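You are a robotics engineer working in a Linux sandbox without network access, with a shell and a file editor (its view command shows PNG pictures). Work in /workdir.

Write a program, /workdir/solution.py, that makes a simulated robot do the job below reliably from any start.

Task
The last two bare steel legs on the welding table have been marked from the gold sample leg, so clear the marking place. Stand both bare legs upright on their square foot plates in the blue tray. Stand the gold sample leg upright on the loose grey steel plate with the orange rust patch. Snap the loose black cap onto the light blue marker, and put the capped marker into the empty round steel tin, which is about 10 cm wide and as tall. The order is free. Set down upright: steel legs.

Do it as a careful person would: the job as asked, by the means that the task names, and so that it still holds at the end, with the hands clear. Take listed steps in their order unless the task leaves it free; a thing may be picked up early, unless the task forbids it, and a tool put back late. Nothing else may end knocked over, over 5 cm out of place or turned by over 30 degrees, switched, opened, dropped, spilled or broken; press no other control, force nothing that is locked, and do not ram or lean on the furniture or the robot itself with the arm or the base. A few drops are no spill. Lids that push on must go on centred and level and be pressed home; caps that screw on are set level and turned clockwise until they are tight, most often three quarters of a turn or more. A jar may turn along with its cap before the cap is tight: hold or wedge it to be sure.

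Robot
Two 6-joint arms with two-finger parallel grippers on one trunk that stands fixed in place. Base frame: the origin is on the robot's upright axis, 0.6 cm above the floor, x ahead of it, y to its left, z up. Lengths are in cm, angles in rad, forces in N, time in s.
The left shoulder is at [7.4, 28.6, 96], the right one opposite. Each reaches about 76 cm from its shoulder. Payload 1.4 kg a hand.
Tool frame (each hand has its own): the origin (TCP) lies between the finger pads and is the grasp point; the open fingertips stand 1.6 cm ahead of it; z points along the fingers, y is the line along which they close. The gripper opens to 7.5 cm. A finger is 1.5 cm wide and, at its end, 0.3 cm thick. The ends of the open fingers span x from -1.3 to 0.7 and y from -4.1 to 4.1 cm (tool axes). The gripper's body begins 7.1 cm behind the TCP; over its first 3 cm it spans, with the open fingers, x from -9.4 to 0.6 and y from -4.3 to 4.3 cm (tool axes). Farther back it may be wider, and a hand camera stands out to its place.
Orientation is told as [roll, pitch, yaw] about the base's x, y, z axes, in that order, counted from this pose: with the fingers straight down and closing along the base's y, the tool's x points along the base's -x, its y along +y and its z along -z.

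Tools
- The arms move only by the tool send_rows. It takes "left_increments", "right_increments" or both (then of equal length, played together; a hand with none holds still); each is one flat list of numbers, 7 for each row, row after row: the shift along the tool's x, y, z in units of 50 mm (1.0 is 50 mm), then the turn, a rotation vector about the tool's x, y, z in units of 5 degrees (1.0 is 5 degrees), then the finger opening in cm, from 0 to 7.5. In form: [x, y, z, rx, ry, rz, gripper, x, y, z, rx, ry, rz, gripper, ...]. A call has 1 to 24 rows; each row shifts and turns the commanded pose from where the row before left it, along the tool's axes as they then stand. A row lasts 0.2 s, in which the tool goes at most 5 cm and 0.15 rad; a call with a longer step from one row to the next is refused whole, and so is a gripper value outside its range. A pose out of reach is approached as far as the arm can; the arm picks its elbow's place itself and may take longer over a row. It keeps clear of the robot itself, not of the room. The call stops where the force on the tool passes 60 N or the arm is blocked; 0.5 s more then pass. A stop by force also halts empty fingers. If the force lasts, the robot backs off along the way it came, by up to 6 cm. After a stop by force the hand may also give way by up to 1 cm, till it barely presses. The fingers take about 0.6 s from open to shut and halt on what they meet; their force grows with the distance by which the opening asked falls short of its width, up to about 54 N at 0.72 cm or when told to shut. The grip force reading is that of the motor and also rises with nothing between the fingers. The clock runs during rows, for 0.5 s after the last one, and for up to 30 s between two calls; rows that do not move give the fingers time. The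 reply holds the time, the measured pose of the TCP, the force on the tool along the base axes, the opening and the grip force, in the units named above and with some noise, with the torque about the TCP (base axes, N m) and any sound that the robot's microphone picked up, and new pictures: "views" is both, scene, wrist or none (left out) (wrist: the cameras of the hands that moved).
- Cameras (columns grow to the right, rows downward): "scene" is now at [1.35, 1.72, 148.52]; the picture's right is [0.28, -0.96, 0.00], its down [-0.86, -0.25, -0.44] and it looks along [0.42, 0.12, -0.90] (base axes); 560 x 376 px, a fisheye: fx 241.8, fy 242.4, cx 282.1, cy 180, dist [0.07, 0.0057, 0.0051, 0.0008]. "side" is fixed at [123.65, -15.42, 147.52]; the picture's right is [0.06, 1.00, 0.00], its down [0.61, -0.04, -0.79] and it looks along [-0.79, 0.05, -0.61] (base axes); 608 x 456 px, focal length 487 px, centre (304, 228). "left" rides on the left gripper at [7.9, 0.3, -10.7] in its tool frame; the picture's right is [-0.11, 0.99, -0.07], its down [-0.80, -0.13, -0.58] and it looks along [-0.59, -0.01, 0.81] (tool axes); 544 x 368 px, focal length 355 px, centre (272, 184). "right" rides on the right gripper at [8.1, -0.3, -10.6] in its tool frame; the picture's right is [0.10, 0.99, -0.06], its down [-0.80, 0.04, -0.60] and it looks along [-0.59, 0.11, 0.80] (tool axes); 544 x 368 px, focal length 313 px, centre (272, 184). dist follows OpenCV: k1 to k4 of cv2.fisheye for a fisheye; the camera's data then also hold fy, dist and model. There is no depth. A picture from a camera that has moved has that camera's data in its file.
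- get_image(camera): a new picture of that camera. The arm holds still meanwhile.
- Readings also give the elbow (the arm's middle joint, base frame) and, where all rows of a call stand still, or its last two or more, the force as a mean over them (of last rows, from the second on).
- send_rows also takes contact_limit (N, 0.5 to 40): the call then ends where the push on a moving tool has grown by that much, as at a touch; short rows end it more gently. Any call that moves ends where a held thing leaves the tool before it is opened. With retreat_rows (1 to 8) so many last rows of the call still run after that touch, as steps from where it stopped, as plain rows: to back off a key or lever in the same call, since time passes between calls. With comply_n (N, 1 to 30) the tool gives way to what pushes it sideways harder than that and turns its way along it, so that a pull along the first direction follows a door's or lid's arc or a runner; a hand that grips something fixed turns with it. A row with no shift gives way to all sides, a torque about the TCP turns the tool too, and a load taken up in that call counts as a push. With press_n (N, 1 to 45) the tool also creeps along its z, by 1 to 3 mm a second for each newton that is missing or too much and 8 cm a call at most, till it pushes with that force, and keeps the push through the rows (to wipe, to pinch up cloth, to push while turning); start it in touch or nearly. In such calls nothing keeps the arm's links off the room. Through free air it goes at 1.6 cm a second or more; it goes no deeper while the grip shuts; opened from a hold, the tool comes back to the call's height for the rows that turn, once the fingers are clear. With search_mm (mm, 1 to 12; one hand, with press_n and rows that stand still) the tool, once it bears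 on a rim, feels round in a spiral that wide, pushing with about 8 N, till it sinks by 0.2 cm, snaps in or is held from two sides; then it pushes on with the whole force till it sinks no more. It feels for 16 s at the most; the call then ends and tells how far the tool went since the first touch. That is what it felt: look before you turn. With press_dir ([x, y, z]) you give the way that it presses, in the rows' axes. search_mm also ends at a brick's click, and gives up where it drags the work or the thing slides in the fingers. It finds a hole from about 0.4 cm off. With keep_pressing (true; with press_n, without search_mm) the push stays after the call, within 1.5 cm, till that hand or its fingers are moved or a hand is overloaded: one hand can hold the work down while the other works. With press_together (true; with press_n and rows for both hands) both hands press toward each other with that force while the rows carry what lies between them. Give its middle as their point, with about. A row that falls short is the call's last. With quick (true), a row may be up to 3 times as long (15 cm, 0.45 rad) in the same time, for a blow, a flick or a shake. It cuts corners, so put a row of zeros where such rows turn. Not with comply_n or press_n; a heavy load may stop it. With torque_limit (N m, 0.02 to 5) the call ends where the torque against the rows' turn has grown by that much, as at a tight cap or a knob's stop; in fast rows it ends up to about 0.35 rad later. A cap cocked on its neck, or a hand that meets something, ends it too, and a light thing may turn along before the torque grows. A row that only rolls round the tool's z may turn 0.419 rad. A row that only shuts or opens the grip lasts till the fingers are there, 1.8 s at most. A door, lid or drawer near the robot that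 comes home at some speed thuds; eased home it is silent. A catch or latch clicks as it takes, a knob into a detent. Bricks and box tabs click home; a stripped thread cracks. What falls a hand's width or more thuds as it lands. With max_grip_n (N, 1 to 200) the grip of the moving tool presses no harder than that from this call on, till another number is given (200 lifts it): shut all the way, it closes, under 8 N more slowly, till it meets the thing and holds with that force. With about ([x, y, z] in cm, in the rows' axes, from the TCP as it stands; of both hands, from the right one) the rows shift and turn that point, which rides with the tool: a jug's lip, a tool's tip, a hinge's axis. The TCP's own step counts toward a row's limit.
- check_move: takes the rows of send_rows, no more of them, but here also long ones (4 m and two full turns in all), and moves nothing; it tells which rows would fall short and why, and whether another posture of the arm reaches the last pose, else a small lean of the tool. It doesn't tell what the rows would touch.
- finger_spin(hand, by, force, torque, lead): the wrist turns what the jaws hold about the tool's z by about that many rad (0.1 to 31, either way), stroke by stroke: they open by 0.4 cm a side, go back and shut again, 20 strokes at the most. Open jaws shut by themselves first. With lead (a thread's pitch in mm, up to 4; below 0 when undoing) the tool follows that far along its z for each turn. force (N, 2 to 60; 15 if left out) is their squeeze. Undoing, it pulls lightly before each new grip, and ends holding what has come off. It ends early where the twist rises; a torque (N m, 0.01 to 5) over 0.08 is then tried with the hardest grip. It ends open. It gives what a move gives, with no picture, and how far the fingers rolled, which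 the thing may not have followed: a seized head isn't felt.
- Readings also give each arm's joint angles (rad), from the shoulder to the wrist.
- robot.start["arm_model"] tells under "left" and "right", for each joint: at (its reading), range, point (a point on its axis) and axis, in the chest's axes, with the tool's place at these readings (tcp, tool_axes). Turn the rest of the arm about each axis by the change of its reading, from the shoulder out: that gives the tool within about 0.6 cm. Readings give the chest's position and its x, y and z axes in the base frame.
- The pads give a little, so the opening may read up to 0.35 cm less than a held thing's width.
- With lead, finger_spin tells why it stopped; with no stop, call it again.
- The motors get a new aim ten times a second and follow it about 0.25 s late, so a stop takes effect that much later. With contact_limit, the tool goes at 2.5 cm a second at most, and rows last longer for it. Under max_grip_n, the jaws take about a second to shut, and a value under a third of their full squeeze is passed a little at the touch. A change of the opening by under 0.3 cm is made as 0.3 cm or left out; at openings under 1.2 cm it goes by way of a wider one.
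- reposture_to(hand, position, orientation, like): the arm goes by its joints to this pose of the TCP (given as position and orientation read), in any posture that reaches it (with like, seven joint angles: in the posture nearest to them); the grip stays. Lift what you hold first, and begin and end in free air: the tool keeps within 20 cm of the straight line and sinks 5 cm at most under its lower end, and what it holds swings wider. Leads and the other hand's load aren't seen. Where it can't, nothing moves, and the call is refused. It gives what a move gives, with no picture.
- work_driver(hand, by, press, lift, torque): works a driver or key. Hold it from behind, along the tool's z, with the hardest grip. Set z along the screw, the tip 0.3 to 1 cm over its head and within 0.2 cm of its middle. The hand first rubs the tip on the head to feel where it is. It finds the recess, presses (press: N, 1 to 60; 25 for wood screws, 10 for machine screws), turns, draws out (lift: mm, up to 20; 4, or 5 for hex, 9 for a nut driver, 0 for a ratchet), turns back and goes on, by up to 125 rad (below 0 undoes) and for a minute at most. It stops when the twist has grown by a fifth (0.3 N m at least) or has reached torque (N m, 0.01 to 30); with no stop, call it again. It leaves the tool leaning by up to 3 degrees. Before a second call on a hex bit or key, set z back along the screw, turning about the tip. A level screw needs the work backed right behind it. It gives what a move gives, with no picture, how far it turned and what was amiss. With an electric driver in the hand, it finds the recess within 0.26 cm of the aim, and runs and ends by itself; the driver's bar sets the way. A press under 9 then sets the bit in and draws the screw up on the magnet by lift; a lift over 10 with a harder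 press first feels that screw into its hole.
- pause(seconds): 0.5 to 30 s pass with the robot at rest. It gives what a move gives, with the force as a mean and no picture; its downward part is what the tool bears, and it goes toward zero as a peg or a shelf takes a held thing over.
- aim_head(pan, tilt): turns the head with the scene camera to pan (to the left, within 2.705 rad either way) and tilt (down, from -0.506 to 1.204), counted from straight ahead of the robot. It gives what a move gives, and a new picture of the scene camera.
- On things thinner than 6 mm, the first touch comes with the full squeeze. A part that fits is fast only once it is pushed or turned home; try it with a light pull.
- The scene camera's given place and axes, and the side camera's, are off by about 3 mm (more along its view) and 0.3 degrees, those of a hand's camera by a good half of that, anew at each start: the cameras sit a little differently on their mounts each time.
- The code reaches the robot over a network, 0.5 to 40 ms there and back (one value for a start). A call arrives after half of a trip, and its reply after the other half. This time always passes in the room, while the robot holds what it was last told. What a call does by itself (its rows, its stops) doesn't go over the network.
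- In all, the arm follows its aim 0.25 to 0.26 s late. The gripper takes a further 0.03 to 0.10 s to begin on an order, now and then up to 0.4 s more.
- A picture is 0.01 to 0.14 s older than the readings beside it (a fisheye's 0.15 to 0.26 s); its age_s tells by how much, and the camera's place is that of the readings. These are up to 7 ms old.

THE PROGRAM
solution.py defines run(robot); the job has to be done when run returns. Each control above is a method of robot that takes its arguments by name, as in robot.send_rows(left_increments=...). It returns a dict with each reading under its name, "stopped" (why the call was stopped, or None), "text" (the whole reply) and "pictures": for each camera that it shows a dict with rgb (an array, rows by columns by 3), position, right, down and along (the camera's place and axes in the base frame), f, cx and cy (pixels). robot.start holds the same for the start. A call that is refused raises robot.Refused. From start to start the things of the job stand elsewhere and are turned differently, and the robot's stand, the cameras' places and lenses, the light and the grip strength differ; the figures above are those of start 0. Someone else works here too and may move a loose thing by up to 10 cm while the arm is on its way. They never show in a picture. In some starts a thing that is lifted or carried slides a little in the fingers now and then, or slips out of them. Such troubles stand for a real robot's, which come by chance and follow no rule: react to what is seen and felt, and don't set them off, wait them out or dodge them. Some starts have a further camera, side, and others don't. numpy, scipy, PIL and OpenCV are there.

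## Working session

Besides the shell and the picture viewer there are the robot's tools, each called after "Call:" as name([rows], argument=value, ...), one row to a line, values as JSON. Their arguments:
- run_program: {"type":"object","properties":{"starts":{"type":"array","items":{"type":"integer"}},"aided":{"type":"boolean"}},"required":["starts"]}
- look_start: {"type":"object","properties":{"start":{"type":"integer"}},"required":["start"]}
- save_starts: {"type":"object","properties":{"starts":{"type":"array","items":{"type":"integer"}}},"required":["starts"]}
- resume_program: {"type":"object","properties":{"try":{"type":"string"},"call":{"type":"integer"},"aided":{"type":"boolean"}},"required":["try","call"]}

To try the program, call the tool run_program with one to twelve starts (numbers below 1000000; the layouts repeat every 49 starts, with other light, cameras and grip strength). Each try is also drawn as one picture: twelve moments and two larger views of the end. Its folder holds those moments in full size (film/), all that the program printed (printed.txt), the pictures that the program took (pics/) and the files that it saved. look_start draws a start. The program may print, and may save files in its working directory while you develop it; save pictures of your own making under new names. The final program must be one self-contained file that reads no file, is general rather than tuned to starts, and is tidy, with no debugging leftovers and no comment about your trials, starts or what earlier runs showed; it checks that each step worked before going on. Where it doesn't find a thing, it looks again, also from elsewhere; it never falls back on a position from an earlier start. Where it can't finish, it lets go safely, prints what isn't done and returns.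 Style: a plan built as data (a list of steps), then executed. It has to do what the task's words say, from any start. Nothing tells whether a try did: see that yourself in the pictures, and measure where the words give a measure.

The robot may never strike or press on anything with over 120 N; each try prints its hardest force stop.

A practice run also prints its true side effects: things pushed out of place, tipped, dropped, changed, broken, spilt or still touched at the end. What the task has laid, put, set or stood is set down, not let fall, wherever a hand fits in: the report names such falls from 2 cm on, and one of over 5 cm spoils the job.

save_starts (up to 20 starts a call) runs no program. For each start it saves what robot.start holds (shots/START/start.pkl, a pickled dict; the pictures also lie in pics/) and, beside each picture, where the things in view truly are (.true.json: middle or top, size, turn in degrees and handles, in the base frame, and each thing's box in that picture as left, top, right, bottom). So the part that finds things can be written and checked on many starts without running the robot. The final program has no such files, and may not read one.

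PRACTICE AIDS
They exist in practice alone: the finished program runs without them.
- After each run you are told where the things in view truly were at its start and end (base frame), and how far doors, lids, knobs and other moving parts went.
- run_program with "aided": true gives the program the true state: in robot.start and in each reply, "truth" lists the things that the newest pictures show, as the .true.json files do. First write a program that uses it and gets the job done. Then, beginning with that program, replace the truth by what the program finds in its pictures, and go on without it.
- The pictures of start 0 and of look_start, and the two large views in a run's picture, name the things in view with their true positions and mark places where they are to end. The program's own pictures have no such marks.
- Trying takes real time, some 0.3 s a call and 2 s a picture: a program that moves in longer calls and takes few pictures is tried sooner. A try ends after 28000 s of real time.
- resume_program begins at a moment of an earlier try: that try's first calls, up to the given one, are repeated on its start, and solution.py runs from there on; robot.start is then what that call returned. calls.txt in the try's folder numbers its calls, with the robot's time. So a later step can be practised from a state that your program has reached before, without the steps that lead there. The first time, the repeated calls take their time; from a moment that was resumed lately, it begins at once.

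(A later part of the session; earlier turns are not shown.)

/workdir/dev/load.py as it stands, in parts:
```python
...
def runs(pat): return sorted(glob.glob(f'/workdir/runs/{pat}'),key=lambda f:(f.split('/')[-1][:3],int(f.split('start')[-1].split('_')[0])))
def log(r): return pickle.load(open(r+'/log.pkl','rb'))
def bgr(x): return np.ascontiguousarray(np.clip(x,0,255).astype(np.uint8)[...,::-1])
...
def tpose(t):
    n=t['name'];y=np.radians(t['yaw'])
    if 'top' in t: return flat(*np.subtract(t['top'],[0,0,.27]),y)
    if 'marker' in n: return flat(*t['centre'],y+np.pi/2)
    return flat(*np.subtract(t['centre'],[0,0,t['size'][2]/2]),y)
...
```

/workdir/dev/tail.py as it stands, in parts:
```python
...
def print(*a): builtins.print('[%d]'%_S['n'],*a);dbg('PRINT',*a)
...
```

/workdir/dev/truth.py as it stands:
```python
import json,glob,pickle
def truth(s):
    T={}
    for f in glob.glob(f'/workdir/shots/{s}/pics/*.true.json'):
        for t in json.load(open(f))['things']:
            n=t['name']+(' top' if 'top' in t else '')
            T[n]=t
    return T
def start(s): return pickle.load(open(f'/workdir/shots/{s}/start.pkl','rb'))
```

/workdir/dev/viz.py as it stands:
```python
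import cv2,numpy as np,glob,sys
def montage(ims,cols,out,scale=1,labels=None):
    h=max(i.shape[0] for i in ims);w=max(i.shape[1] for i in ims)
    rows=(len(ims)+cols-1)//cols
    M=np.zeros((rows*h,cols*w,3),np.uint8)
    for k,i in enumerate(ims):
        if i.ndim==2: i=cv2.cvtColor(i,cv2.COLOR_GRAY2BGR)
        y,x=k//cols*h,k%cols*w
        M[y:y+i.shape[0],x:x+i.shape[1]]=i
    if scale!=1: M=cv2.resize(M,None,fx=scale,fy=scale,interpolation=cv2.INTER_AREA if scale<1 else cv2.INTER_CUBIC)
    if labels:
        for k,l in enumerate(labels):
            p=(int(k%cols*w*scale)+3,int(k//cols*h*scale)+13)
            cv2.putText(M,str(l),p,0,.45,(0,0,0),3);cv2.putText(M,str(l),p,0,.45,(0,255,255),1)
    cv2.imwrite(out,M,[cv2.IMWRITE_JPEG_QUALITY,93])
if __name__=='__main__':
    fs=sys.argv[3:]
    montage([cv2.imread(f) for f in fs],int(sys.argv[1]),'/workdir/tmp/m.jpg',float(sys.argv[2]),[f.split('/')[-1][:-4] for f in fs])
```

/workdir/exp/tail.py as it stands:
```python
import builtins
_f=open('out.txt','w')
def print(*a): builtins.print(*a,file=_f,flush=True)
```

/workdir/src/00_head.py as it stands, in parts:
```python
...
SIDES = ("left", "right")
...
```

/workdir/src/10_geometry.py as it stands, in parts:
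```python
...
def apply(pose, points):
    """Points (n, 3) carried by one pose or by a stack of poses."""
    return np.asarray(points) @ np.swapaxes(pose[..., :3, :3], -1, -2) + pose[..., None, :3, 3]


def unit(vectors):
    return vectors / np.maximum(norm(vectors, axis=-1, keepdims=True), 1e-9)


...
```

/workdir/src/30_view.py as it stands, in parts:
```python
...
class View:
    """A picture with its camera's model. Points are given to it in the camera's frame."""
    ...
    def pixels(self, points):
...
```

```bash
cd /workdir && grep -v settle runs/012_start3/out.txt | cut -c1-210 | awk -F'[][ ]' '$2<=345' | head -120
```

```text
[6 20] check scene z71.8 tray 100% 0.61 | marker 100% 0.67 e0.5/0 | gold 54% 0.46 e1.3/-3 | first 100% 0.56 e0.7/0 | second 100% 0.34!! e1.6/104 | plate 100% 0.56 e0.2/0 | tin 100% 0.47 e0.2/-2 | cap 100% 0.60
[10 41] check left z72.1 tray 75% 0.55 e0.3/0 | marker 100% 0.63 e0.4/0 | gold 68% 0.36!! e1.5/-3 | second 91% 0.34!! e1.6/104 | plate 58% 0.63 e0.2/0
[17 67] check right z72.4 tray 63% 0.55 e0.4/0 | marker 100% 0.62 e0.3/0 | second 20% 0.31!! e1.6/104 | tin 20% 0.50 e0.3/-2 | cap 100% 0.58 e0.4/-179
[17 67] > locate blue tray
[19 71] check right z72.4 tray 78% 0.55 e0.4/0 | gold 28% 0.61 e1.5/-2 | second 11% 0.48 e1.0/108
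[19 71] > locate marker
[21 76] check right z72.4 tray 43% 0.44 e0.4/0 | marker 100% 0.62 e0.3/0 | tin 67% 0.55 e0.3/-2 | cap 100% 0.60 e0.4/-179
[21 76] > locate gold leg
[23 81] check right z72.4 tray 43% 0.51 e0.4/0 | gold 68% 0.36!! e1.6/-2 | second 87% 0.33!! e0.8/108
[23 81]   seek moved gold leg by [1.37 0.06] to [ 73.91 -31.83  72.35]
[23 81]   seek right z72.4 tray 43% 0.51 e0.4/0 | gold 84% 0.49 e0.3/0 | second 87% 0.33!! e0.8/108
[23 81]   seek moved second bare leg by [0.78 1.87] to [ 62.1  -25.6   72.32]
[23 81]   seek right z72.3 tray 43% 0.51 e0.4/0 | gold 84% 0.49 e0.3/0 | second 78% 0.56 e0.2/1
[23 81] > locate first bare leg
[28 103] check left z72.4 first 100% 0.60 e0.4/0
[28 103] > locate second bare leg
[33 124] check right z72.4 tray 46% 0.51 e0.3/0 | gold 88% 0.57 e0.2/0 | second 100% 0.56 e0.2/1
[33 124] > locate rusty plate
[36 133] check right z72.4 second 34% 0.50 e0.2/1 | plate 91% 0.62 e0.3/0
[36 133] > locate tin
[41 151] check left z72.3 tin 100% 0.56 e0.2/-2 | cap 100% 0.56 e0.3/179
[41 151] > locate cap
[43 154] check left z72.4 marker 100% 0.63 e0.2/0 | tin 53% 0.48 e0.3/-2 | cap 100% 0.54 e0.2/-179
[43 154] > stand first bare leg blue tray
[43 154] > locate blue tray
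[46 162] check left z72.4 tray 79% 0.57 e0.3/0 | gold 78% 0.55 e0.2/0 | second 33% 0.47 e0.1/0
[46 162] > locate first bare leg
[48 168] check left z72.4 tray 16% 0.31!! e0.3/0 | first 100% 0.57 e0.4/0
[48 168] > take left first bare leg 98
[50 175] check left z72.4 tray 16% 0.51 e0.3/0
[51 175] check scene z72.4 tray 100% 0.58 e0.3/0 | marker 100% 0.63 e0.3/0 | gold 94% 0.60 e0.1/0 | first 81% 0.51 e0.4/0 | second 100% 0.50 e0.0/0 | plate 100% 0.55 e0.2/0 | tin 100% 0.44 e0.2/-2 | cap 100% 0.
[57 185]     left fingers 0 -> None at [57.39 30.23 86.12] htl [-0.24  1.2   0.  ] err [-0.08 -0.1  -0.07] lift 0.0 gap 1.60
[64 195]     left weigh -> None at [57.28 30.27 89.  ] htl [-0.24  1.2   0.  ] err [-0.19 -0.06 -0.19] lift 8.2 gap 1.60
[64 195] > put left  blue tray
[66 200] check left z72.3 gold 30% 0.60 e0.1/-1 | second 30% 0.58 e0.1/0
[67 200] check scene z72.3 tray 87% 0.54 e0.3/0 | marker 100% 0.64 e0.4/0 | gold 94% 0.61 e0.1/-1 | second 100% 0.49 e0.1/0 | plate 100% 0.55 e0.1/0 | tin 100% 0.45 e0.2/-2 | cap 100% 0.61 e0.2/-178
[84 226]     left touch 7.5 0.65 -> True at [66.68 -3.27 86.63] htl [-1.09  1.21  0.  ] err [-0.09 -0.11 -0.2 ] lift 8.2 gap 1.60
[86 230]     left fingers 5.0 -> None at [66.53 -3.07 86.21] htl [-1.08  1.19 -0.01] err [-0.24  0.09 -0.62] lift 0.0 gap 5.00
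[87 232] > locate first bare leg
[89 237] check left z72.3 tray 77% 0.59 e0.2/0 | first 100% 0.50 e0.3/0 | second 63% 0.60 e0.1/0
[89 237] > stand second bare leg blue tray
[89 237] > locate blue tray
[91 241] check left z72.3 tray 79% 0.58 e0.1/0 | gold 13% 0.45 e0.1/-1 | first 100% 0.48 e0.2/0 | second 84% 0.62 e0.1/0
[91 241] > locate second bare leg
[97 266] check right z72.3 tray 39% 0.49 e0.2/0 | gold 88% 0.55 e0.1/0 | first 69% 0.42!! e0.3/0 | second 100% 0.56 e0.1/0
[97 266] > take right second bare leg 18
[99 272] check right z72.4 tray 25% 0.51 e0.3/0 | gold 12% 0.51 e0.0/0 | first 36% 0.48 e0.3/0 | second 19% 0.49 e0.1/0
[103 279]     right fingers 0 -> None at [ 59.67 -31.07  86.1 ] htl [0.35 1.05 0.  ] err [ 0.02 -0.02 -0.09] lift 0.0 gap 1.58
[112 292]     right weigh -> None at [ 59.88 -31.01  89.1 ] htl [ 0.35  1.06 -0.01] err [ 0.23  0.04 -0.08] lift 8.8 gap 1.58
[112 292] > put right  blue tray
[115 298] check right z72.4 
[116 298] check scene z72.4 tray 97% 0.54 e0.3/0 | marker 100% 0.66 e0.4/0 | gold 44% 0.56 e0.1/0 | first 100% 0.45 e0.2/0 | plate 100% 0.55 e0.2/0 | tin 100% 0.50 e0.2/-2 | cap 100% 0.60 e0.2/-178
[130 319]     right touch 7.5 0.65 -> True at [ 72.59 -13.7   89.25] htl [ 0.49  1.07 -0.01] err [0.29 0.06 0.22] lift 8.8 gap 1.58
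[131 321] PRINT stand the second bare leg in the tray: the second bare leg didn't come down where it should
[131 321] > stand second bare leg blue tray
[131 321] > locate blue tray
[131 321] > put right 
[144 342]     right touch 4.5 0.65 -> True at [ 58.3  -25.33  86.57] htl [ 0.6   1.06 -0.01] err [0.32 0.15 0.03] lift 8.8 gap 1.58
[146 346]     right fingers 7.0 -> None at [ 58.07 -25.42  86.19] htl [ 0.6   1.05 -0.  ] err [ 0.1   0.06 -0.35] lift 0.0 gap 6.97
[153 372] check left z72.4 tray 79% 0.57 e0.2/0 | gold 20% 0.47 e0.1/0 | first 100% 0.49 e0.2/0 | second 91% 0.58 e0.2/0
[153 372] > locate second bare leg
[159 397] check right z72.4 tray 63% 0.56 e0.3/0 | marker 41% 0.56 e0.2/-1 | gold 52% 0.55 e0.1/0 | first 13% 0.43 e0.2/0 | second 100% 0.57 e0.1/0
[159 397] > take right second bare leg 18
[161 403] check right z72.5 tray 29% 0.51 e0.3/0 | gold 24% 0.63 e0.1/0 | first 38% 0.49 e0.2/1 | second 19% 0.49 e0.1/0
[168 414]     right fingers 0 -> None at [ 58.13 -25.36  86.14] htl [ 0.6   1.05 -0.  ] err [ 0.06  0.05 -0.11] lift 0.0 gap 1.58
[176 425]     right weigh -> None at [ 58.15 -25.45  89.05] htl [ 0.6   1.05 -0.  ] err [ 0.08 -0.04 -0.19] lift 8.8 gap 1.58
[176 425] > put right  blue tray
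[178 430] check right z72.5 
[179 430] check scene z72.5 tray 97% 0.55 e0.3/0 | marker 100% 0.66 e0.3/0 | gold 43% 0.56 e0.1/0 | first 100% 0.45 e0.2/1 | plate 100% 0.55 e0.2/0 | tin 100% 0.51 e0.3/-2 | cap 100% 0.60 e0.1/-178
[190 446]     right touch 7.5 0.65 -> True at [ 72.5  -13.64  91.22] htl [ 0.48  1.06 -0.01] err [0.19 0.13 0.15] lift 8.8 gap 1.58
[191 447] PRINT stand the second bare leg in the tray: the second bare leg didn't come down where it should
[191 447] > stand second bare leg blue tray
[191 447] > locate blue tray
[191 447] > put right 
[204 468]     right touch 4.5 0.65 -> True at [ 58.36 -25.42  86.51] htl [ 0.6   1.06 -0.01] err [ 0.39  0.07 -0.1 ] lift 8.8 gap 1.58
[206 473]     right fingers 7.0 -> None at [ 58.19 -25.49  86.19] htl [ 0.6   1.05 -0.  ] err [ 0.22 -0.01 -0.42] lift 0.0 gap 7.04
[213 498] check left z72.5 tray 75% 0.59 e0.2/0 | gold 17% 0.44 e0.1/0 | first 100% 0.50 e0.2/0 | second 88% 0.57 e0.1/-1
[213 498] > locate second bare leg
[219 524] check right z72.5 tray 63% 0.55 e0.3/0 | marker 41% 0.56 e0.2/0 | gold 52% 0.56 e0.1/0 | first 12% 0.41!! e0.2/0 | second 100% 0.57 e0.1/0
[219 524] > take right second bare leg 18
[221 530] check right z72.5 tray 29% 0.54 e0.3/0 | gold 24% 0.63 e0.2/0 | first 38% 0.48 e0.2/1 | second 19% 0.50 e0.1/0
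[228 541]     right fingers 0 -> None at [ 58.13 -25.39  86.13] htl [0.6  1.05 0.  ] err [-0.04  0.02 -0.13] lift 0.0 gap 1.58
[238 554]     right weigh -> None at [ 58.3  -25.42  89.02] htl [ 0.6   1.05 -0.  ] err [ 0.12 -0.01 -0.24] lift 8.8 gap 1.58
[238 554] > put right  blue tray
[240 559] check right z72.5 
[241 559] check scene z72.5 tray 97% 0.54 e0.3/0 | marker 100% 0.66 e0.3/0 | gold 44% 0.59 e0.1/0 | first 100% 0.45 e0.2/1 | plate 100% 0.56 e0.1/0 | tin 100% 0.50 e0.3/-2 | cap 100% 0.60 e0.1/-178
[258 585]     right touch 7.5 0.65 -> True at [ 72.87 -13.66  88.01] htl [ 0.49  1.07 -0.02] err [0.5  0.12 0.83] lift 8.8 gap 1.58
[260 589]     right fingers 5.0 -> None at [ 72.37 -13.74  86.75] htl [0.48 1.05 0.  ] err [-0.    0.04 -0.43] lift 0.0 gap 4.98
[261 591] > locate second bare leg
[263 595] check right z72.5 tray 90% 0.57 e0.4/0 | gold 73% 0.52 e0.1/0 | first 72% 0.43 e0.2/1 | second 100% 0.48 e0.3/0
[263 595] > cap_marker
[263 595] > locate cap
[265 601] check right z72.4 marker 77% 0.56 e0.2/0 | tin 60% 0.53 e0.2/-1 | cap 100% 0.58 e0.3/-179
[265 601] > locate marker
[267 604] check right z72.4 tray 53% 0.49 e0.3/0 | marker 100% 0.62 e0.1/0 | first 20% 0.40!! e0.2/1 | tin 60% 0.61 e0.2/-1 | cap 100% 0.60 e0.2/-179
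[267 604] > locate marker
[269 608] check right z72.4 tray 53% 0.50 e0.3/0 | marker 100% 0.62 e0.1/0 | first 20% 0.41!! e0.2/1 | tin 60% 0.61 e0.2/-1 | cap 100% 0.60 e0.3/-179
[269 608] > take right marker 4
[271 613] check right z72.4 tray 41% 0.59 e0.3/0 | marker 77% 0.58 e0.2/0 | second 12% 0.37!! e0.2/0 | cap 44% 0.40!! e0.3/-179
[281 628]     right touch 2.5 0.4 -> True at [41.98 -0.1  74.37] htl [0.25 0.4  0.  ] err [-0.01  0.08  0.02] lift 0.0 gap 3.98
[282 629]     right fingers 0 -> None at [42.12  0.03 74.35] htl [0.25 0.4  0.01] err [0.12 0.16 0.04] lift 0.0 gap 1.19
[284 633] > put right  
[294 651]     right touch 4.5 0.65 -> True at [ 50.55 -12.66  74.16] htl [-1.19  0.4   0.  ] err [ 0.08 -0.09  0.04] lift 0.0 gap 1.19
[296 655]     right fingers 4.0 -> None at [ 50.46 -12.69  74.17] htl [-1.18  0.4  -0.  ] err [-0.   -0.12  0.05] lift 0.0 gap 4.00
[297 657] > locate marker
[299 661] check right z72.5 tray 60% 0.59 e0.3/0 | marker 100% 0.65 e0.1/-179 | gold 75% 0.60 e0.0/0 | first 15% 0.41!! e0.1/1 | second 57% 0.50 e0.1/0
[299 661] > locate cap
[301 666] check right z72.5 tray 45% 0.57 e0.3/0 | marker 63% 0.59 e0.1/-179 | first 19% 0.31!! e0.1/1 | plate 45% 0.52 e0.2/0 | tin 86% 0.57 e0.2/-2 | cap 100% 0.57 e0.2/-179
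[301 666] > take right cap 8
[303 672] check right z72.5 cap 100% 0.52 e0.2/-179
[313 686]     right touch 2.5 0.4 -> True at [36.39  5.74 74.57] htl [-0.   -0.05  0.  ] err [ 0.07 -0.    0.13] lift 0.0 gap 4.00
[314 688]     right fingers 0 -> None at [36.34  5.81 74.36] htl [-0.   -0.05  0.  ] err [0.04 0.03 0.12] lift 0.0 gap 1.55
[319 698] check right z72.6 gold 41% 0.55 e0.1/0
[320 698] check scene z72.6 tray 95% 0.58 e0.2/0 | marker 100% 0.68 e0.0/179 | gold 62% 0.54 e0.0/0 | first 100% 0.44 e0.1/1 | second 93% 0.42 e0.1/0 | plate 100% 0.55 e0.2/0 | tin 100% 0.52 e0.3/-2
[328 710]     right touch 2.0 0.4 -> True at [ 55.01 -23.47  74.33] htl [-1.19 -0.05 -0.  ] err [ 0.01 -0.07  0.14] lift 0.0 gap 1.55
[334 724]     TRUE before [49.3, -9.9, 73.6] 90 [47.9, -5.9, 84.5] 179 dist 11.69
[335 724] pic right z72.6 
[335 724] > press right 
[336 726]     press -3 [46.33 -5.77 84.03] [-0.3  -0.28 -1.42] [ 1. 25.  0. 29.  5. -1.] [0.5, 0.2, -0.7] 1.55
[337 728]     press -6 [46.04 -6.11 82.04] [-0.59 -0.62 -1.99] [ 0. 27.  8. 55. 10. -4.] [0.2, 0.8, 2.7] 1.55
```

View /workdir/runs/012_start3/film.png

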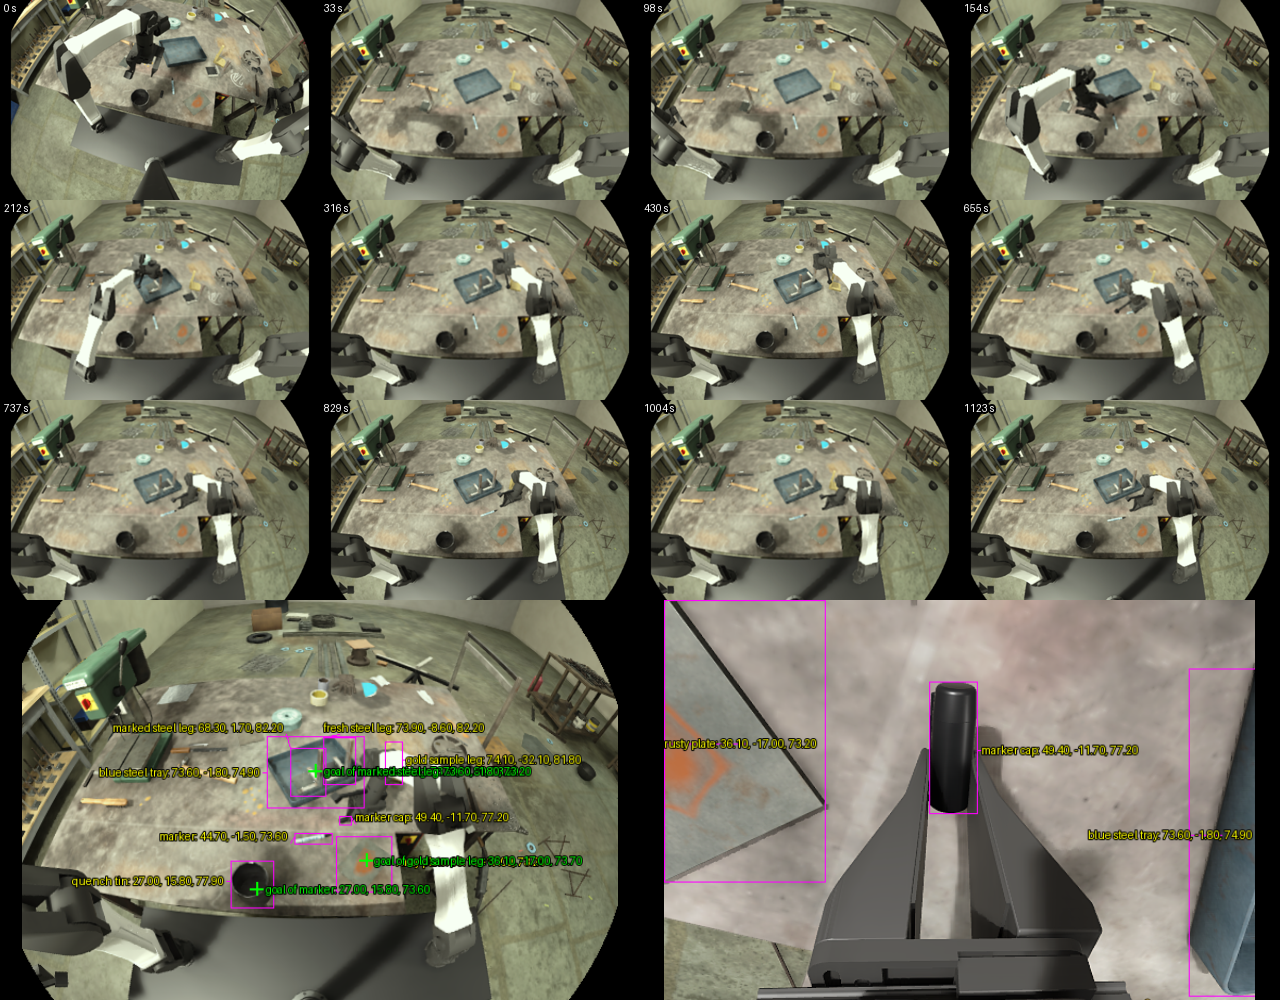

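```bash
cd /workdir && cat > dev/t_cap.py <<'E'
exec(open('/workdir/dev/load.py').read())
ims=[];lab=[]
for r in runs('006*')+runs('012*'):
    for n,k,x in log(r):
        for cam,p in (x.get('pictures') or {}).items():
            T={t['name']:t for t in x.get('truth') or []}
            if cam in SIDES and 'marker cap' in T and len(x['pictures'])==1 and 'box' in T['marker cap']:
                t=T['marker cap'];b=t['box'];P=tpose(t);e=apply(inv(P),[p['position']])[0]
                if b[0]<3 or b[1]<3 or b[2]>540 or norm(e)>34: continue
                c=((b[0]+b[2])/2,(b[1]+b[3])/2);w=int(max(b[2]-b[0],b[3]-b[1])*1.2)
                im=cv2.getRectSubPix(bgr(p['rgb']),(w,w),c);im=cv2.resize(im,(200,200),interpolation=cv2.INTER_CUBIC);im=(255*(im/255.)**.55).astype(np.uint8)
                v=View(cam,p);q=v.pixels(apply(inv(v.told_pose)@P,[(0,0,0),(1,0,0)]));d=unit(q[1]-q[0])
                cv2.circle(im,tuple((100+92*d).astype(int)),4,(0,0,255),-1)
                ims.append(im);lab.append('%d %.0f'%(np.degrees(np.arccos(unit(e)[0])),norm(e)))
o=np.argsort([int(l.split()[0]) for l in lab])[:45];print(len(ims))
montage([ims[i] for i in o],9,'tmp/m.jpg',1,[lab[i] for i in o])
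E
python3 dev/t_cap.py
```

```text
0Traceback (most recent call last):
  File "/workdir/dev/t_cap.py", line 16, in <module>
    montage([ims[i] for i in o],9,'tmp/m.jpg',1,[lab[i] for i in o])
    ~~~~~~~^^^^^^^^^^^^^^^^^^^^^^^^^^^^^^^^^^^^^^^^^^^^^^^^^^^^^^^^^
  File "/workdir/dev/viz.py", line 3, in montage
    h=max(i.shape[0] for i in ims);w=max(i.shape[1] for i in ims)
ValueError: max() iterable argument is empty
```

View /workdir/tmp/m.jpg

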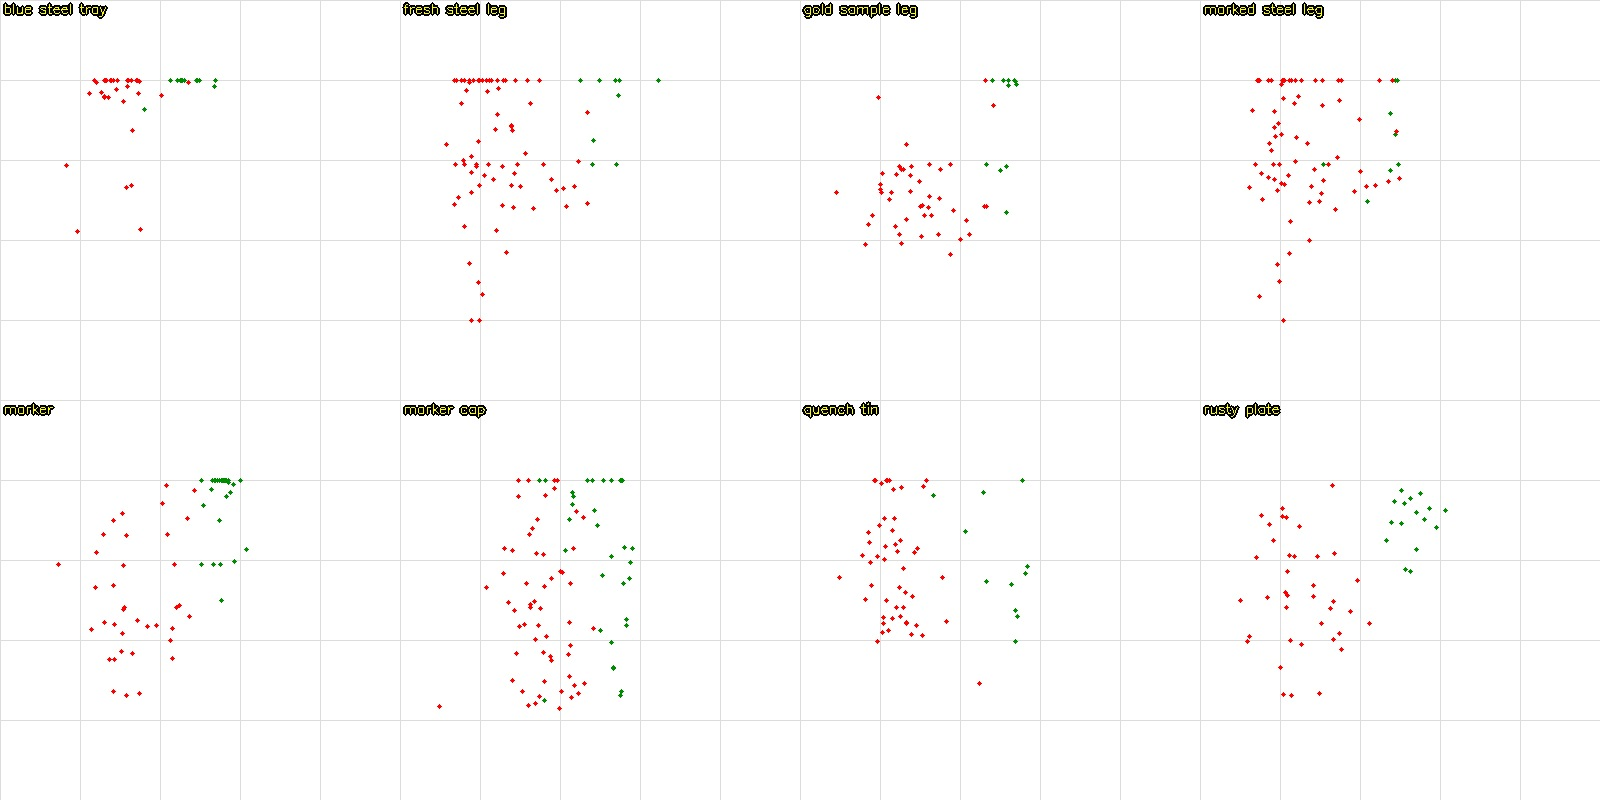

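```bash
cd /workdir && wc -l src/* dev/*.py && cat build.sh && cat src/00_head* src/10_geometry* src/20_space*
```

```text
    15 src/00_head.py
   178 src/10_geometry.py
   168 src/20_space.py
   182 src/25_things.py
   134 src/30_view.py
    59 src/35_estimate.py
   155 src/40_arm.py
   268 src/50_scene.py
   165 src/60_plan.py
   229 src/70_look.py
   134 src/80_job.py
    83 dev/cal.py
    35 dev/cal2.py
    37 dev/geo.py
    33 dev/load.py
    16 dev/t_cap.py
    37 dev/t_check.py
    33 dev/t_find.py
    29 dev/t_hfind.py
    37 dev/t_plan.py
    14 dev/t_stat.py
    80 dev/tail.py
     9 dev/truth.py
    18 dev/viz.py
    26 dev/zoom.py
  2174 total
#!/bin/sh
cd /workdir; cat src/*.py > solution.py; [ "$1" = final ] || cat dev/tail.py $@ >> solution.py; python3 -m py_compile solution.py
"""Clear the marking place: legs into the tray and onto the plate, capped marker into the tin."""

from contextlib import suppress
from dataclasses import dataclass, replace
from functools import cached_property

import cv2
import numpy as np
from numpy.linalg import inv, norm
from scipy import ndimage
from scipy.spatial.transform import Rotation

SIDES = ("left", "right")
UP = np.array([0.0, 0.0, 1.0])
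FINGERS_DOWN = np.diag([-1.0, 1.0, -1.0])


# ---------------------------------------------------------------- geometry

def turn(vector):
    """Rotation matrix of a rotation vector."""
    vector = np.array(vector, float)
    return Rotation.from_rotvec(vector.reshape(-1, 3)).as_matrix().reshape(vector.shape + (3,))


def turn_vector(rotation):
    return Rotation.from_matrix(rotation).as_rotvec()


def frame(place, rotation=np.eye(3)):
    """A 4 x 4 pose. Like most functions here, it also takes stacks."""
    pose = np.zeros(np.broadcast_shapes(np.shape(place)[:-1], rotation.shape[:-2]) + (4, 4))
    pose[..., :3, :3], pose[..., :3, 3], pose[..., 3, 3] = rotation, place, 1
    return pose


def flat(x, y, z, yaw):
    x, y, z, yaw = np.broadcast_arrays(x, y, z, yaw)
    return frame(np.stack([x, y, z], -1), turn(yaw[..., None] * UP))


def nudge(twist):
    return frame(twist[..., :3], turn(twist[..., 3:]))


def yaw_of(pose):
    return np.arctan2(pose[..., 1, 0], pose[..., 0, 0])


def shifted(pose, shift):
    """The pose moved along the base axes."""
    return frame(pose[..., :3, 3] + shift, pose[..., :3, :3])


def apply(pose, points):
    """Points (n, 3) carried by one pose or by a stack of poses."""
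    return np.asarray(points) @ np.swapaxes(pose[..., :3, :3], -1, -2) + pose[..., None, :3, 3]


def unit(vectors):
    return vectors / np.maximum(norm(vectors, axis=-1, keepdims=True), 1e-9)


def dot(a, b):
    return (a * b).sum(-1)


def wrap(angle, period=2 * np.pi):
    return (angle + period / 2) % period - period / 2


def apart(a, b):
    """Distance and angle between two poses."""
    return norm(a[:3, 3] - b[:3, 3]), norm(turn_vector(a[:3, :3].T @ b[:3, :3]))


def blend(a, b, part):
    """The pose that lies this part of the way from a to b."""
    vector = turn_vector(a[:3, :3].T @ b[:3, :3])
    return frame(a[:3, 3] + part * (b[:3, 3] - a[:3, 3]), a[:3, :3] @ turn(part * vector))


def straight(a, b, step):
    """Poses after a, up to b, at most step cm (and step / 30 rad) apart."""
    distance, angle = apart(a, b)
    count = int(max(distance, 30 * angle) / step) + 1
    return np.array([blend(a, b, (i + 1) / count) for i in range(count)])


def grid(*axes):
    return np.stack(np.meshgrid(*axes, indexing="ij"), -1).reshape(-1, len(axes))


def span(reach, step):
    return step * np.arange(-round(reach / step), round(reach / step) + 1)


def pinch(margin, least, enough):
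    """The cost of a margin: 0 if it is enough, rising to 3 at the least, and infinite below that."""
    return np.where(margin > least, 3 * np.clip((enough - margin) / (enough - least), 0, 1) ** 2, np.inf)


def hand_pose(place, heading, tilt=0.0, lean=0.0):
    """Fingers down, then tilted toward the heading and leant to its left."""
    turns = np.stack(np.broadcast_arrays(heading, lean, np.negative(tilt)), -1)
    return frame(place, Rotation.from_euler("ZXY", turns).as_matrix() @ FINGERS_DOWN)


def hand_turns(pose):
    """Heading, tilt and lean of a tool pose."""
    heading, lean, tilt = Rotation.from_matrix(pose[..., :3, :3] @ FINGERS_DOWN).as_euler("ZXY").T
    return heading, -tilt, lean


def read_pose(reading, side):
    rotation = Rotation.from_euler("xyz", reading[side + "_orientation"]).as_matrix()
    return frame(reading[side + "_position"], rotation @ FINGERS_DOWN)


class Kinematics:
    """Closed-form kinematics of an arm. Its angles are azimuth, shoulder, elbow,
    wrist pitch, wrist swing and roll; the methods also take stacks."""

    def __init__(self, start, side):
        model = start["arm_model"][side]
        real = norm(model["axis"], axis=1) > 0.5
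        axes, points = np.array(model["axis"])[real], np.array(model["point"])[real]
        points = points + start["chest position"]
        tool = frame(np.add(model["tcp"], start["chest position"]),
                     Rotation.from_matrix(np.transpose(model["tool_axes"])).as_matrix())
        wrist = points[5] + dot(points[4] - points[5], axes[5]) * axes[5]
        self.base = np.array([*points[0, :2], points[1, 2]])
        self.offset = norm(points[1] - self.base)
        self.upper, self.fore = norm(np.diff(points[1:4], axis=0), axis=1)
        self.neck = norm(wrist - points[3])
        self.wrist = apply(inv(tool), [wrist])[0]
        now = self.angles(tool)
        across = np.array([-np.sin(now[0]), np.cos(now[0]), 0])
        own_axes = [UP, across, across, across, np.cross(wrist - points[3], across), tool[:3, 2]]
        travel = (np.array(model["range"]) - np.array(model["at"])[:, None])[real]
        self.limits = np.sort(now[:, None] + np.sign(dot(axes, own_axes))[:, None] * travel)
        self.limits[2, 0] = 0.15

    def angles(self, pose):
        """Angles for a tool pose; out of reach, the elbow's angle is 0."""
        along = pose[..., :3, 2]
        wrist = pose[..., :3, :3] @ self.wrist + pose[..., :3, 3] - self.base
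        azimuth = np.arctan2(wrist[..., 1], wrist[..., 0])
        out = unit(wrist * (1, 1, 0))
        across = np.cross(UP, out)
        neck = unit(along - dot(along, across)[..., None] * across)
        hinge = np.cross(neck, across)
        roll = np.arctan2(-dot(hinge, pose[..., :3, 1]), dot(hinge, pose[..., :3, 0]))
        chord = wrist - self.neck * neck - self.offset * out
        cosine = (dot(chord, chord) - self.upper ** 2 - self.fore ** 2) / (2 * self.upper * self.fore)
        elbow = np.arccos(np.clip(cosine, -1, 1))
        shoulder = (np.arctan2(dot(chord, out), chord[..., 2])
                    - np.arctan2(self.fore * np.sin(elbow), self.upper + self.fore * np.cos(elbow)))
        pitch = wrap(np.arctan2(dot(neck, out), neck[..., 2]) - shoulder - elbow)
        swing = np.arcsin(np.clip(dot(along, across), -1, 1))
        return np.stack([azimuth, shoulder, elbow, pitch, swing, wrap(roll + np.pi)], -1)

    def chain(self, angles):
        """Shoulder, elbow, pitch joint and wrist points, the swing axis and the tool pose."""
        azimuth, shoulder, elbow, pitch, swing, roll = np.moveaxis(np.asarray(angles), -1, 0)[..., None]
        out = np.concatenate([np.cos(azimuth), np.sin(azimuth), 0 * azimuth], -1)
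        across = np.cross(UP, out)
        points, slope = [self.base + self.offset * out], 0
        for length, bend in ((self.upper, shoulder), (self.fore, elbow), (self.neck, pitch)):
            slope = slope + bend
            link = np.sin(slope) * out + np.cos(slope) * UP
            points.append(points[-1] + length * link)
        hinge = np.cross(link, across)
        z = np.cos(swing) * link + np.sin(swing) * across
        x = -np.cos(roll) * hinge - np.sin(roll) * np.cross(z, hinge)
        axes = np.stack([x, np.cross(z, x), z], -1)
        return points, hinge, frame(points[-1] - axes @ self.wrist, axes)

    def pose(self, angles):
        return self.chain(angles)[2]

    def margin(self, angles):
        """How far the tightest joint is from its limit; below 0 the pose can't be had."""
        return np.minimum(angles - self.limits[:, 0], self.limits[:, 1] - angles).min(-1)

    def torques(self, angles, point, force):
        """Joint torques (N cm) that put out a force at a point of the tool."""
        (shoulder, elbow, pitch, wrist), hinge, pose = self.chain(angles)
        place = pose[..., :3, :3] @ point + pose[..., :3, 3]
        across = np.cross(UP, unit(shoulder - self.base))
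        joints = ((self.base, UP), (shoulder, across), (elbow, across), (pitch, across),
                  (wrist, hinge), (wrist, pose[..., :3, 2]))
        return np.stack([dot(axis, np.cross(place - pivot, force)) for pivot, axis in joints], -1)


# ---------------------------------------------------------------- shapes and free space

AMPLE = 6.0


@dataclass
class Solid:
    """A box, with its upright corners rounded; with a wall, a tube open at both ends."""
    pose: np.ndarray
    half: np.ndarray
    corner: float = 0.0
    wall: float = 0.0

    def at(self, pose):
        return Solid(pose @ self.pose, self.half, self.corner, self.wall)

    def distance(self, points):
        beyond = abs((points - self.pose[:3, 3]) @ self.pose[:3, :3]) - self.half
        around = corner_distance(beyond[..., 0] + self.corner, beyond[..., 1] + self.corner) - self.corner
        if self.wall:
            around = abs(around + self.wall / 2) - self.wall / 2
        return corner_distance(around, beyond[..., 2])

    def hides(self, points, eye):
        """Whether the box lies between the eye and each point."""
        origin = (eye - self.pose[:3, 3]) @ self.pose[:3, :3]
        rays = (points - eye) @ self.pose[:3, :3] + 1e-9
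        low, high = (0.03 - self.half - origin) / rays, (self.half - 0.03 - origin) / rays
        enter, leave = np.minimum(low, high).max(-1), np.maximum(low, high).min(-1)
        return (enter < leave) & (enter < 1) & (leave > 0)


def corner_distance(a, b):
    return np.hypot(np.maximum(a, 0), np.maximum(b, 0)) + np.minimum(np.maximum(a, b), 0)


def block(low, high, corner=0.0, wall=0.0):
    return Solid(frame(np.add(low, high) / 2), np.subtract(high, low) / 2, corner, wall)


def beads(a, b, count):
    """A row of balls (x, y, z, radius) from a to b."""
    return np.linspace(a, b, count)


def clearance(balls, solids, floor=-np.inf):
    """Least gap between each set of balls and the solids or the floor, up to AMPLE."""
    centres, radii = balls[..., :3], balls[..., 3]
    middles = centres.mean(1)
    sizes = (norm(centres - middles[:, None], axis=-1) + radii).max(1)
    gaps = np.minimum((centres[..., 2] - radii - floor).min(1), AMPLE)
    for solid in solids:
        near = solid.distance(middles) - sizes < gaps
        gaps[near] = np.minimum(gaps[near], (solid.distance(centres[near]) - radii[near]).min(1))
    return gaps


def carried(pose, balls):
    centres = apply(pose, balls[:, :3])
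    return np.concatenate([centres, np.broadcast_to(balls[:, 3:], centres.shape[:-1] + (1,))], -1)


SHELF = block((-10, -42.5, 77), (16.3, 42.5, 85.8))
TRUNK = [SHELF, block((-7, -3, 85), (-1, 3, 160), 3),
         block((2, 26, 85), (10, 34, 100), 4), block((2, -34, 85), (10, -26, 100), 4)]
FINGER_BALLS = np.array([
    (-0.2, 0.15, 0.85, 0.75), (-0.6, 0.3, -0.7, 1.3), (-0.4, 0.6, -2.6, 1.3), (-2.5, 0.6, -2.8, 1.4),
    (-0.6, 1.5, -5.2, 1.8), (-3.2, 1.5, -5.0, 1.8), (-5.8, 1.5, -5.6, 1.7), (-8.3, 1.5, -6.3, 1.6)])
PALM_BALLS = np.vstack([
    grid((-7.8, -4.4, -1.0), (-2.8, 0, 2.8), [-8.3], [1.9]),
    beads((-4.4, 0, -11, 3.2), (-4.4, 0, -18, 3.3), 3),
    beads((1, 0, -12, 1.0), (6, 0, -12, 1.0), 3), (8.9, 0, -11.9, 2.1)])


def hand_balls(opening):
    finger = FINGER_BALLS + (0, opening / 2, 0, 0)
    return np.vstack([finger, finger * (1, -1, 1, 1), PALM_BALLS])


def link_balls(kinematics, angles):
    """Balls that cover the arm from the shoulder to the wrist's motor."""
    (shoulder, elbow, pitch, wrist), hinge, _ = kinematics.chain(angles)
    centres = [shoulder + part * (elbow - shoulder) for part in (0.1, 0.3, 0.55, 0.8)]
    centres += [elbow + part * (pitch - elbow) for part in (0, 0.25, 0.5, 0.75, 1)]
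    centres = np.stack(centres + [wrist + 6.5 * hinge], -2)
    radii = np.array([4.0, 4.0, 4.0, 4.5, 8.0, 7.5, 6.0, 5.0, 4.6, 4.0])[:, None]
    return np.concatenate([centres, np.broadcast_to(radii, centres.shape[:-1] + (1,))], -1)


@dataclass
class Space:
    """Where one arm, with this opening and load, may go among the solids and over the floor."""
    kinematics: Kinematics
    offsets: np.ndarray
    solids: list
    floor: float
    opening: float
    load: np.ndarray = None

    def margin(self, angles):
        return self.kinematics.margin(angles - self.offsets * (1, 1, 0, 1, 1, 1))

    def room(self, poses, angles):
        """Clearance of arm, hand and load at each tool pose."""
        parts = [carried(poses, balls) for balls in (hand_balls(self.opening), self.load) if balls is not None]
        shoulder, elbow = (point[:, None] for point in self.kinematics.chain(angles)[0][:2])
        hand = np.concatenate(parts, 1)
        offsets, upper = hand[..., :3] - shoulder, elbow - shoulder
        along = np.clip(dot(offsets, upper) / dot(upper, upper), 0, 1)[..., None]
        own = (norm(offsets - along * upper, axis=-1) - hand[..., 3] - 3.5).min(1)
        parts.append(link_balls(self.kinematics, angles)[:, 3:])
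        return np.min([own] + [clearance(balls, self.solids, self.floor) for balls in parts], 0)

    def strain(self, ways):
        """How awkward each row of tool poses is: 0 at best, infinite where it can't be had."""
        strain = np.zeros(len(ways))
        for poses in np.swapaxes(ways, 0, 1):
            able = np.isfinite(strain)
            strain[able] = np.maximum(strain[able], pinch(self.margin(self.kinematics.angles(poses[able])), 0.05, 0.4))
        able = np.isfinite(strain)
        room = [self.room(poses, self.kinematics.angles(poses)) for poses in np.swapaxes(ways[able], 0, 1)]
        strain[able] += pinch(np.min(room, 0), 0.3, 3.5)
        return strain

    def polar(self, pose):
        """The wrist's reach and azimuth, and the tool's height and turns."""
        x, y, _ = apply(pose, [self.kinematics.wrist])[0] - self.kinematics.base
        heading, tilt, lean = hand_turns(pose)
        azimuth = np.arctan2(y, x)
        return np.array([np.hypot(x, y), azimuth, pose[2, 3], wrap(heading - azimuth), tilt, lean])

    def through(self, stations):
        """Tool poses about 2 cm apart along the polar stations."""
        states = [stations[:1]]
        for a, b in zip(stations, stations[1:]):
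            reach, azimuth, rise, heading, tilt, lean = b - a
            length = max(norm([reach, azimuth * max(a[0], b[0]), rise]),
                         28 * norm([azimuth + heading, abs(tilt) + abs(lean)]))
            states.append(np.linspace(a, b, int(length / 2) + 2)[1:])
        reach, azimuth, z, heading, tilt, lean = np.vstack(states).T
        x, y, _ = self.kinematics.base
        poses = hand_pose(np.c_[x + reach * np.cos(azimuth), y + reach * np.sin(azimuth), z],
                          heading + azimuth, tilt, lean)
        return shifted(poses, poses[:, :3, :3] @ self.kinematics.wrist * (-1, -1, 0))

    def route(self, start, goal, gap, level=False, tries=300):
        """A short way that keeps this gap, as tool poses, or None. A level one keeps the tilt and stays low."""
        ends = np.array([start, goal])
        slack = min(0.03, self.margin(self.kinematics.angles(ends)).min() - 0.02)
        first, last = self.room(ends, self.kinematics.angles(ends))
        a, b = self.polar(start), self.polar(goal)
        chance = np.random.default_rng(0)
        spread = (8, 0.25, 3, 0.6, 0, 0) if level else (8, 0.25, 9, 0.5, 0.4, 0.1)
        detours = chance.normal(size=(tries, 3, 6)) * 0.6 + chance.normal(size=(tries, 1, 6)) * 0.8
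        detours *= np.linspace(0, 1.6, tries)[:, None, None] * spread
        detours[..., 2] = abs(detours[..., 2])
        for detour in detours:
            poses = self.through(np.vstack([a, a + np.outer((0.12, 0.5, 0.88), b - a) + detour, b]))
            angles = self.kinematics.angles(poses)
            if self.margin(angles).min() < slack or abs(np.diff(angles, axis=0)).max() > 0.35:
                continue
            growth = 0.07 * gap * np.arange(len(poses))
            needed = np.minimum(gap, np.minimum(first + growth, last + growth[::-1]) - 0.4)
            if (self.room(poses, angles) >= needed).all():
                return poses[1:]
        return None
```

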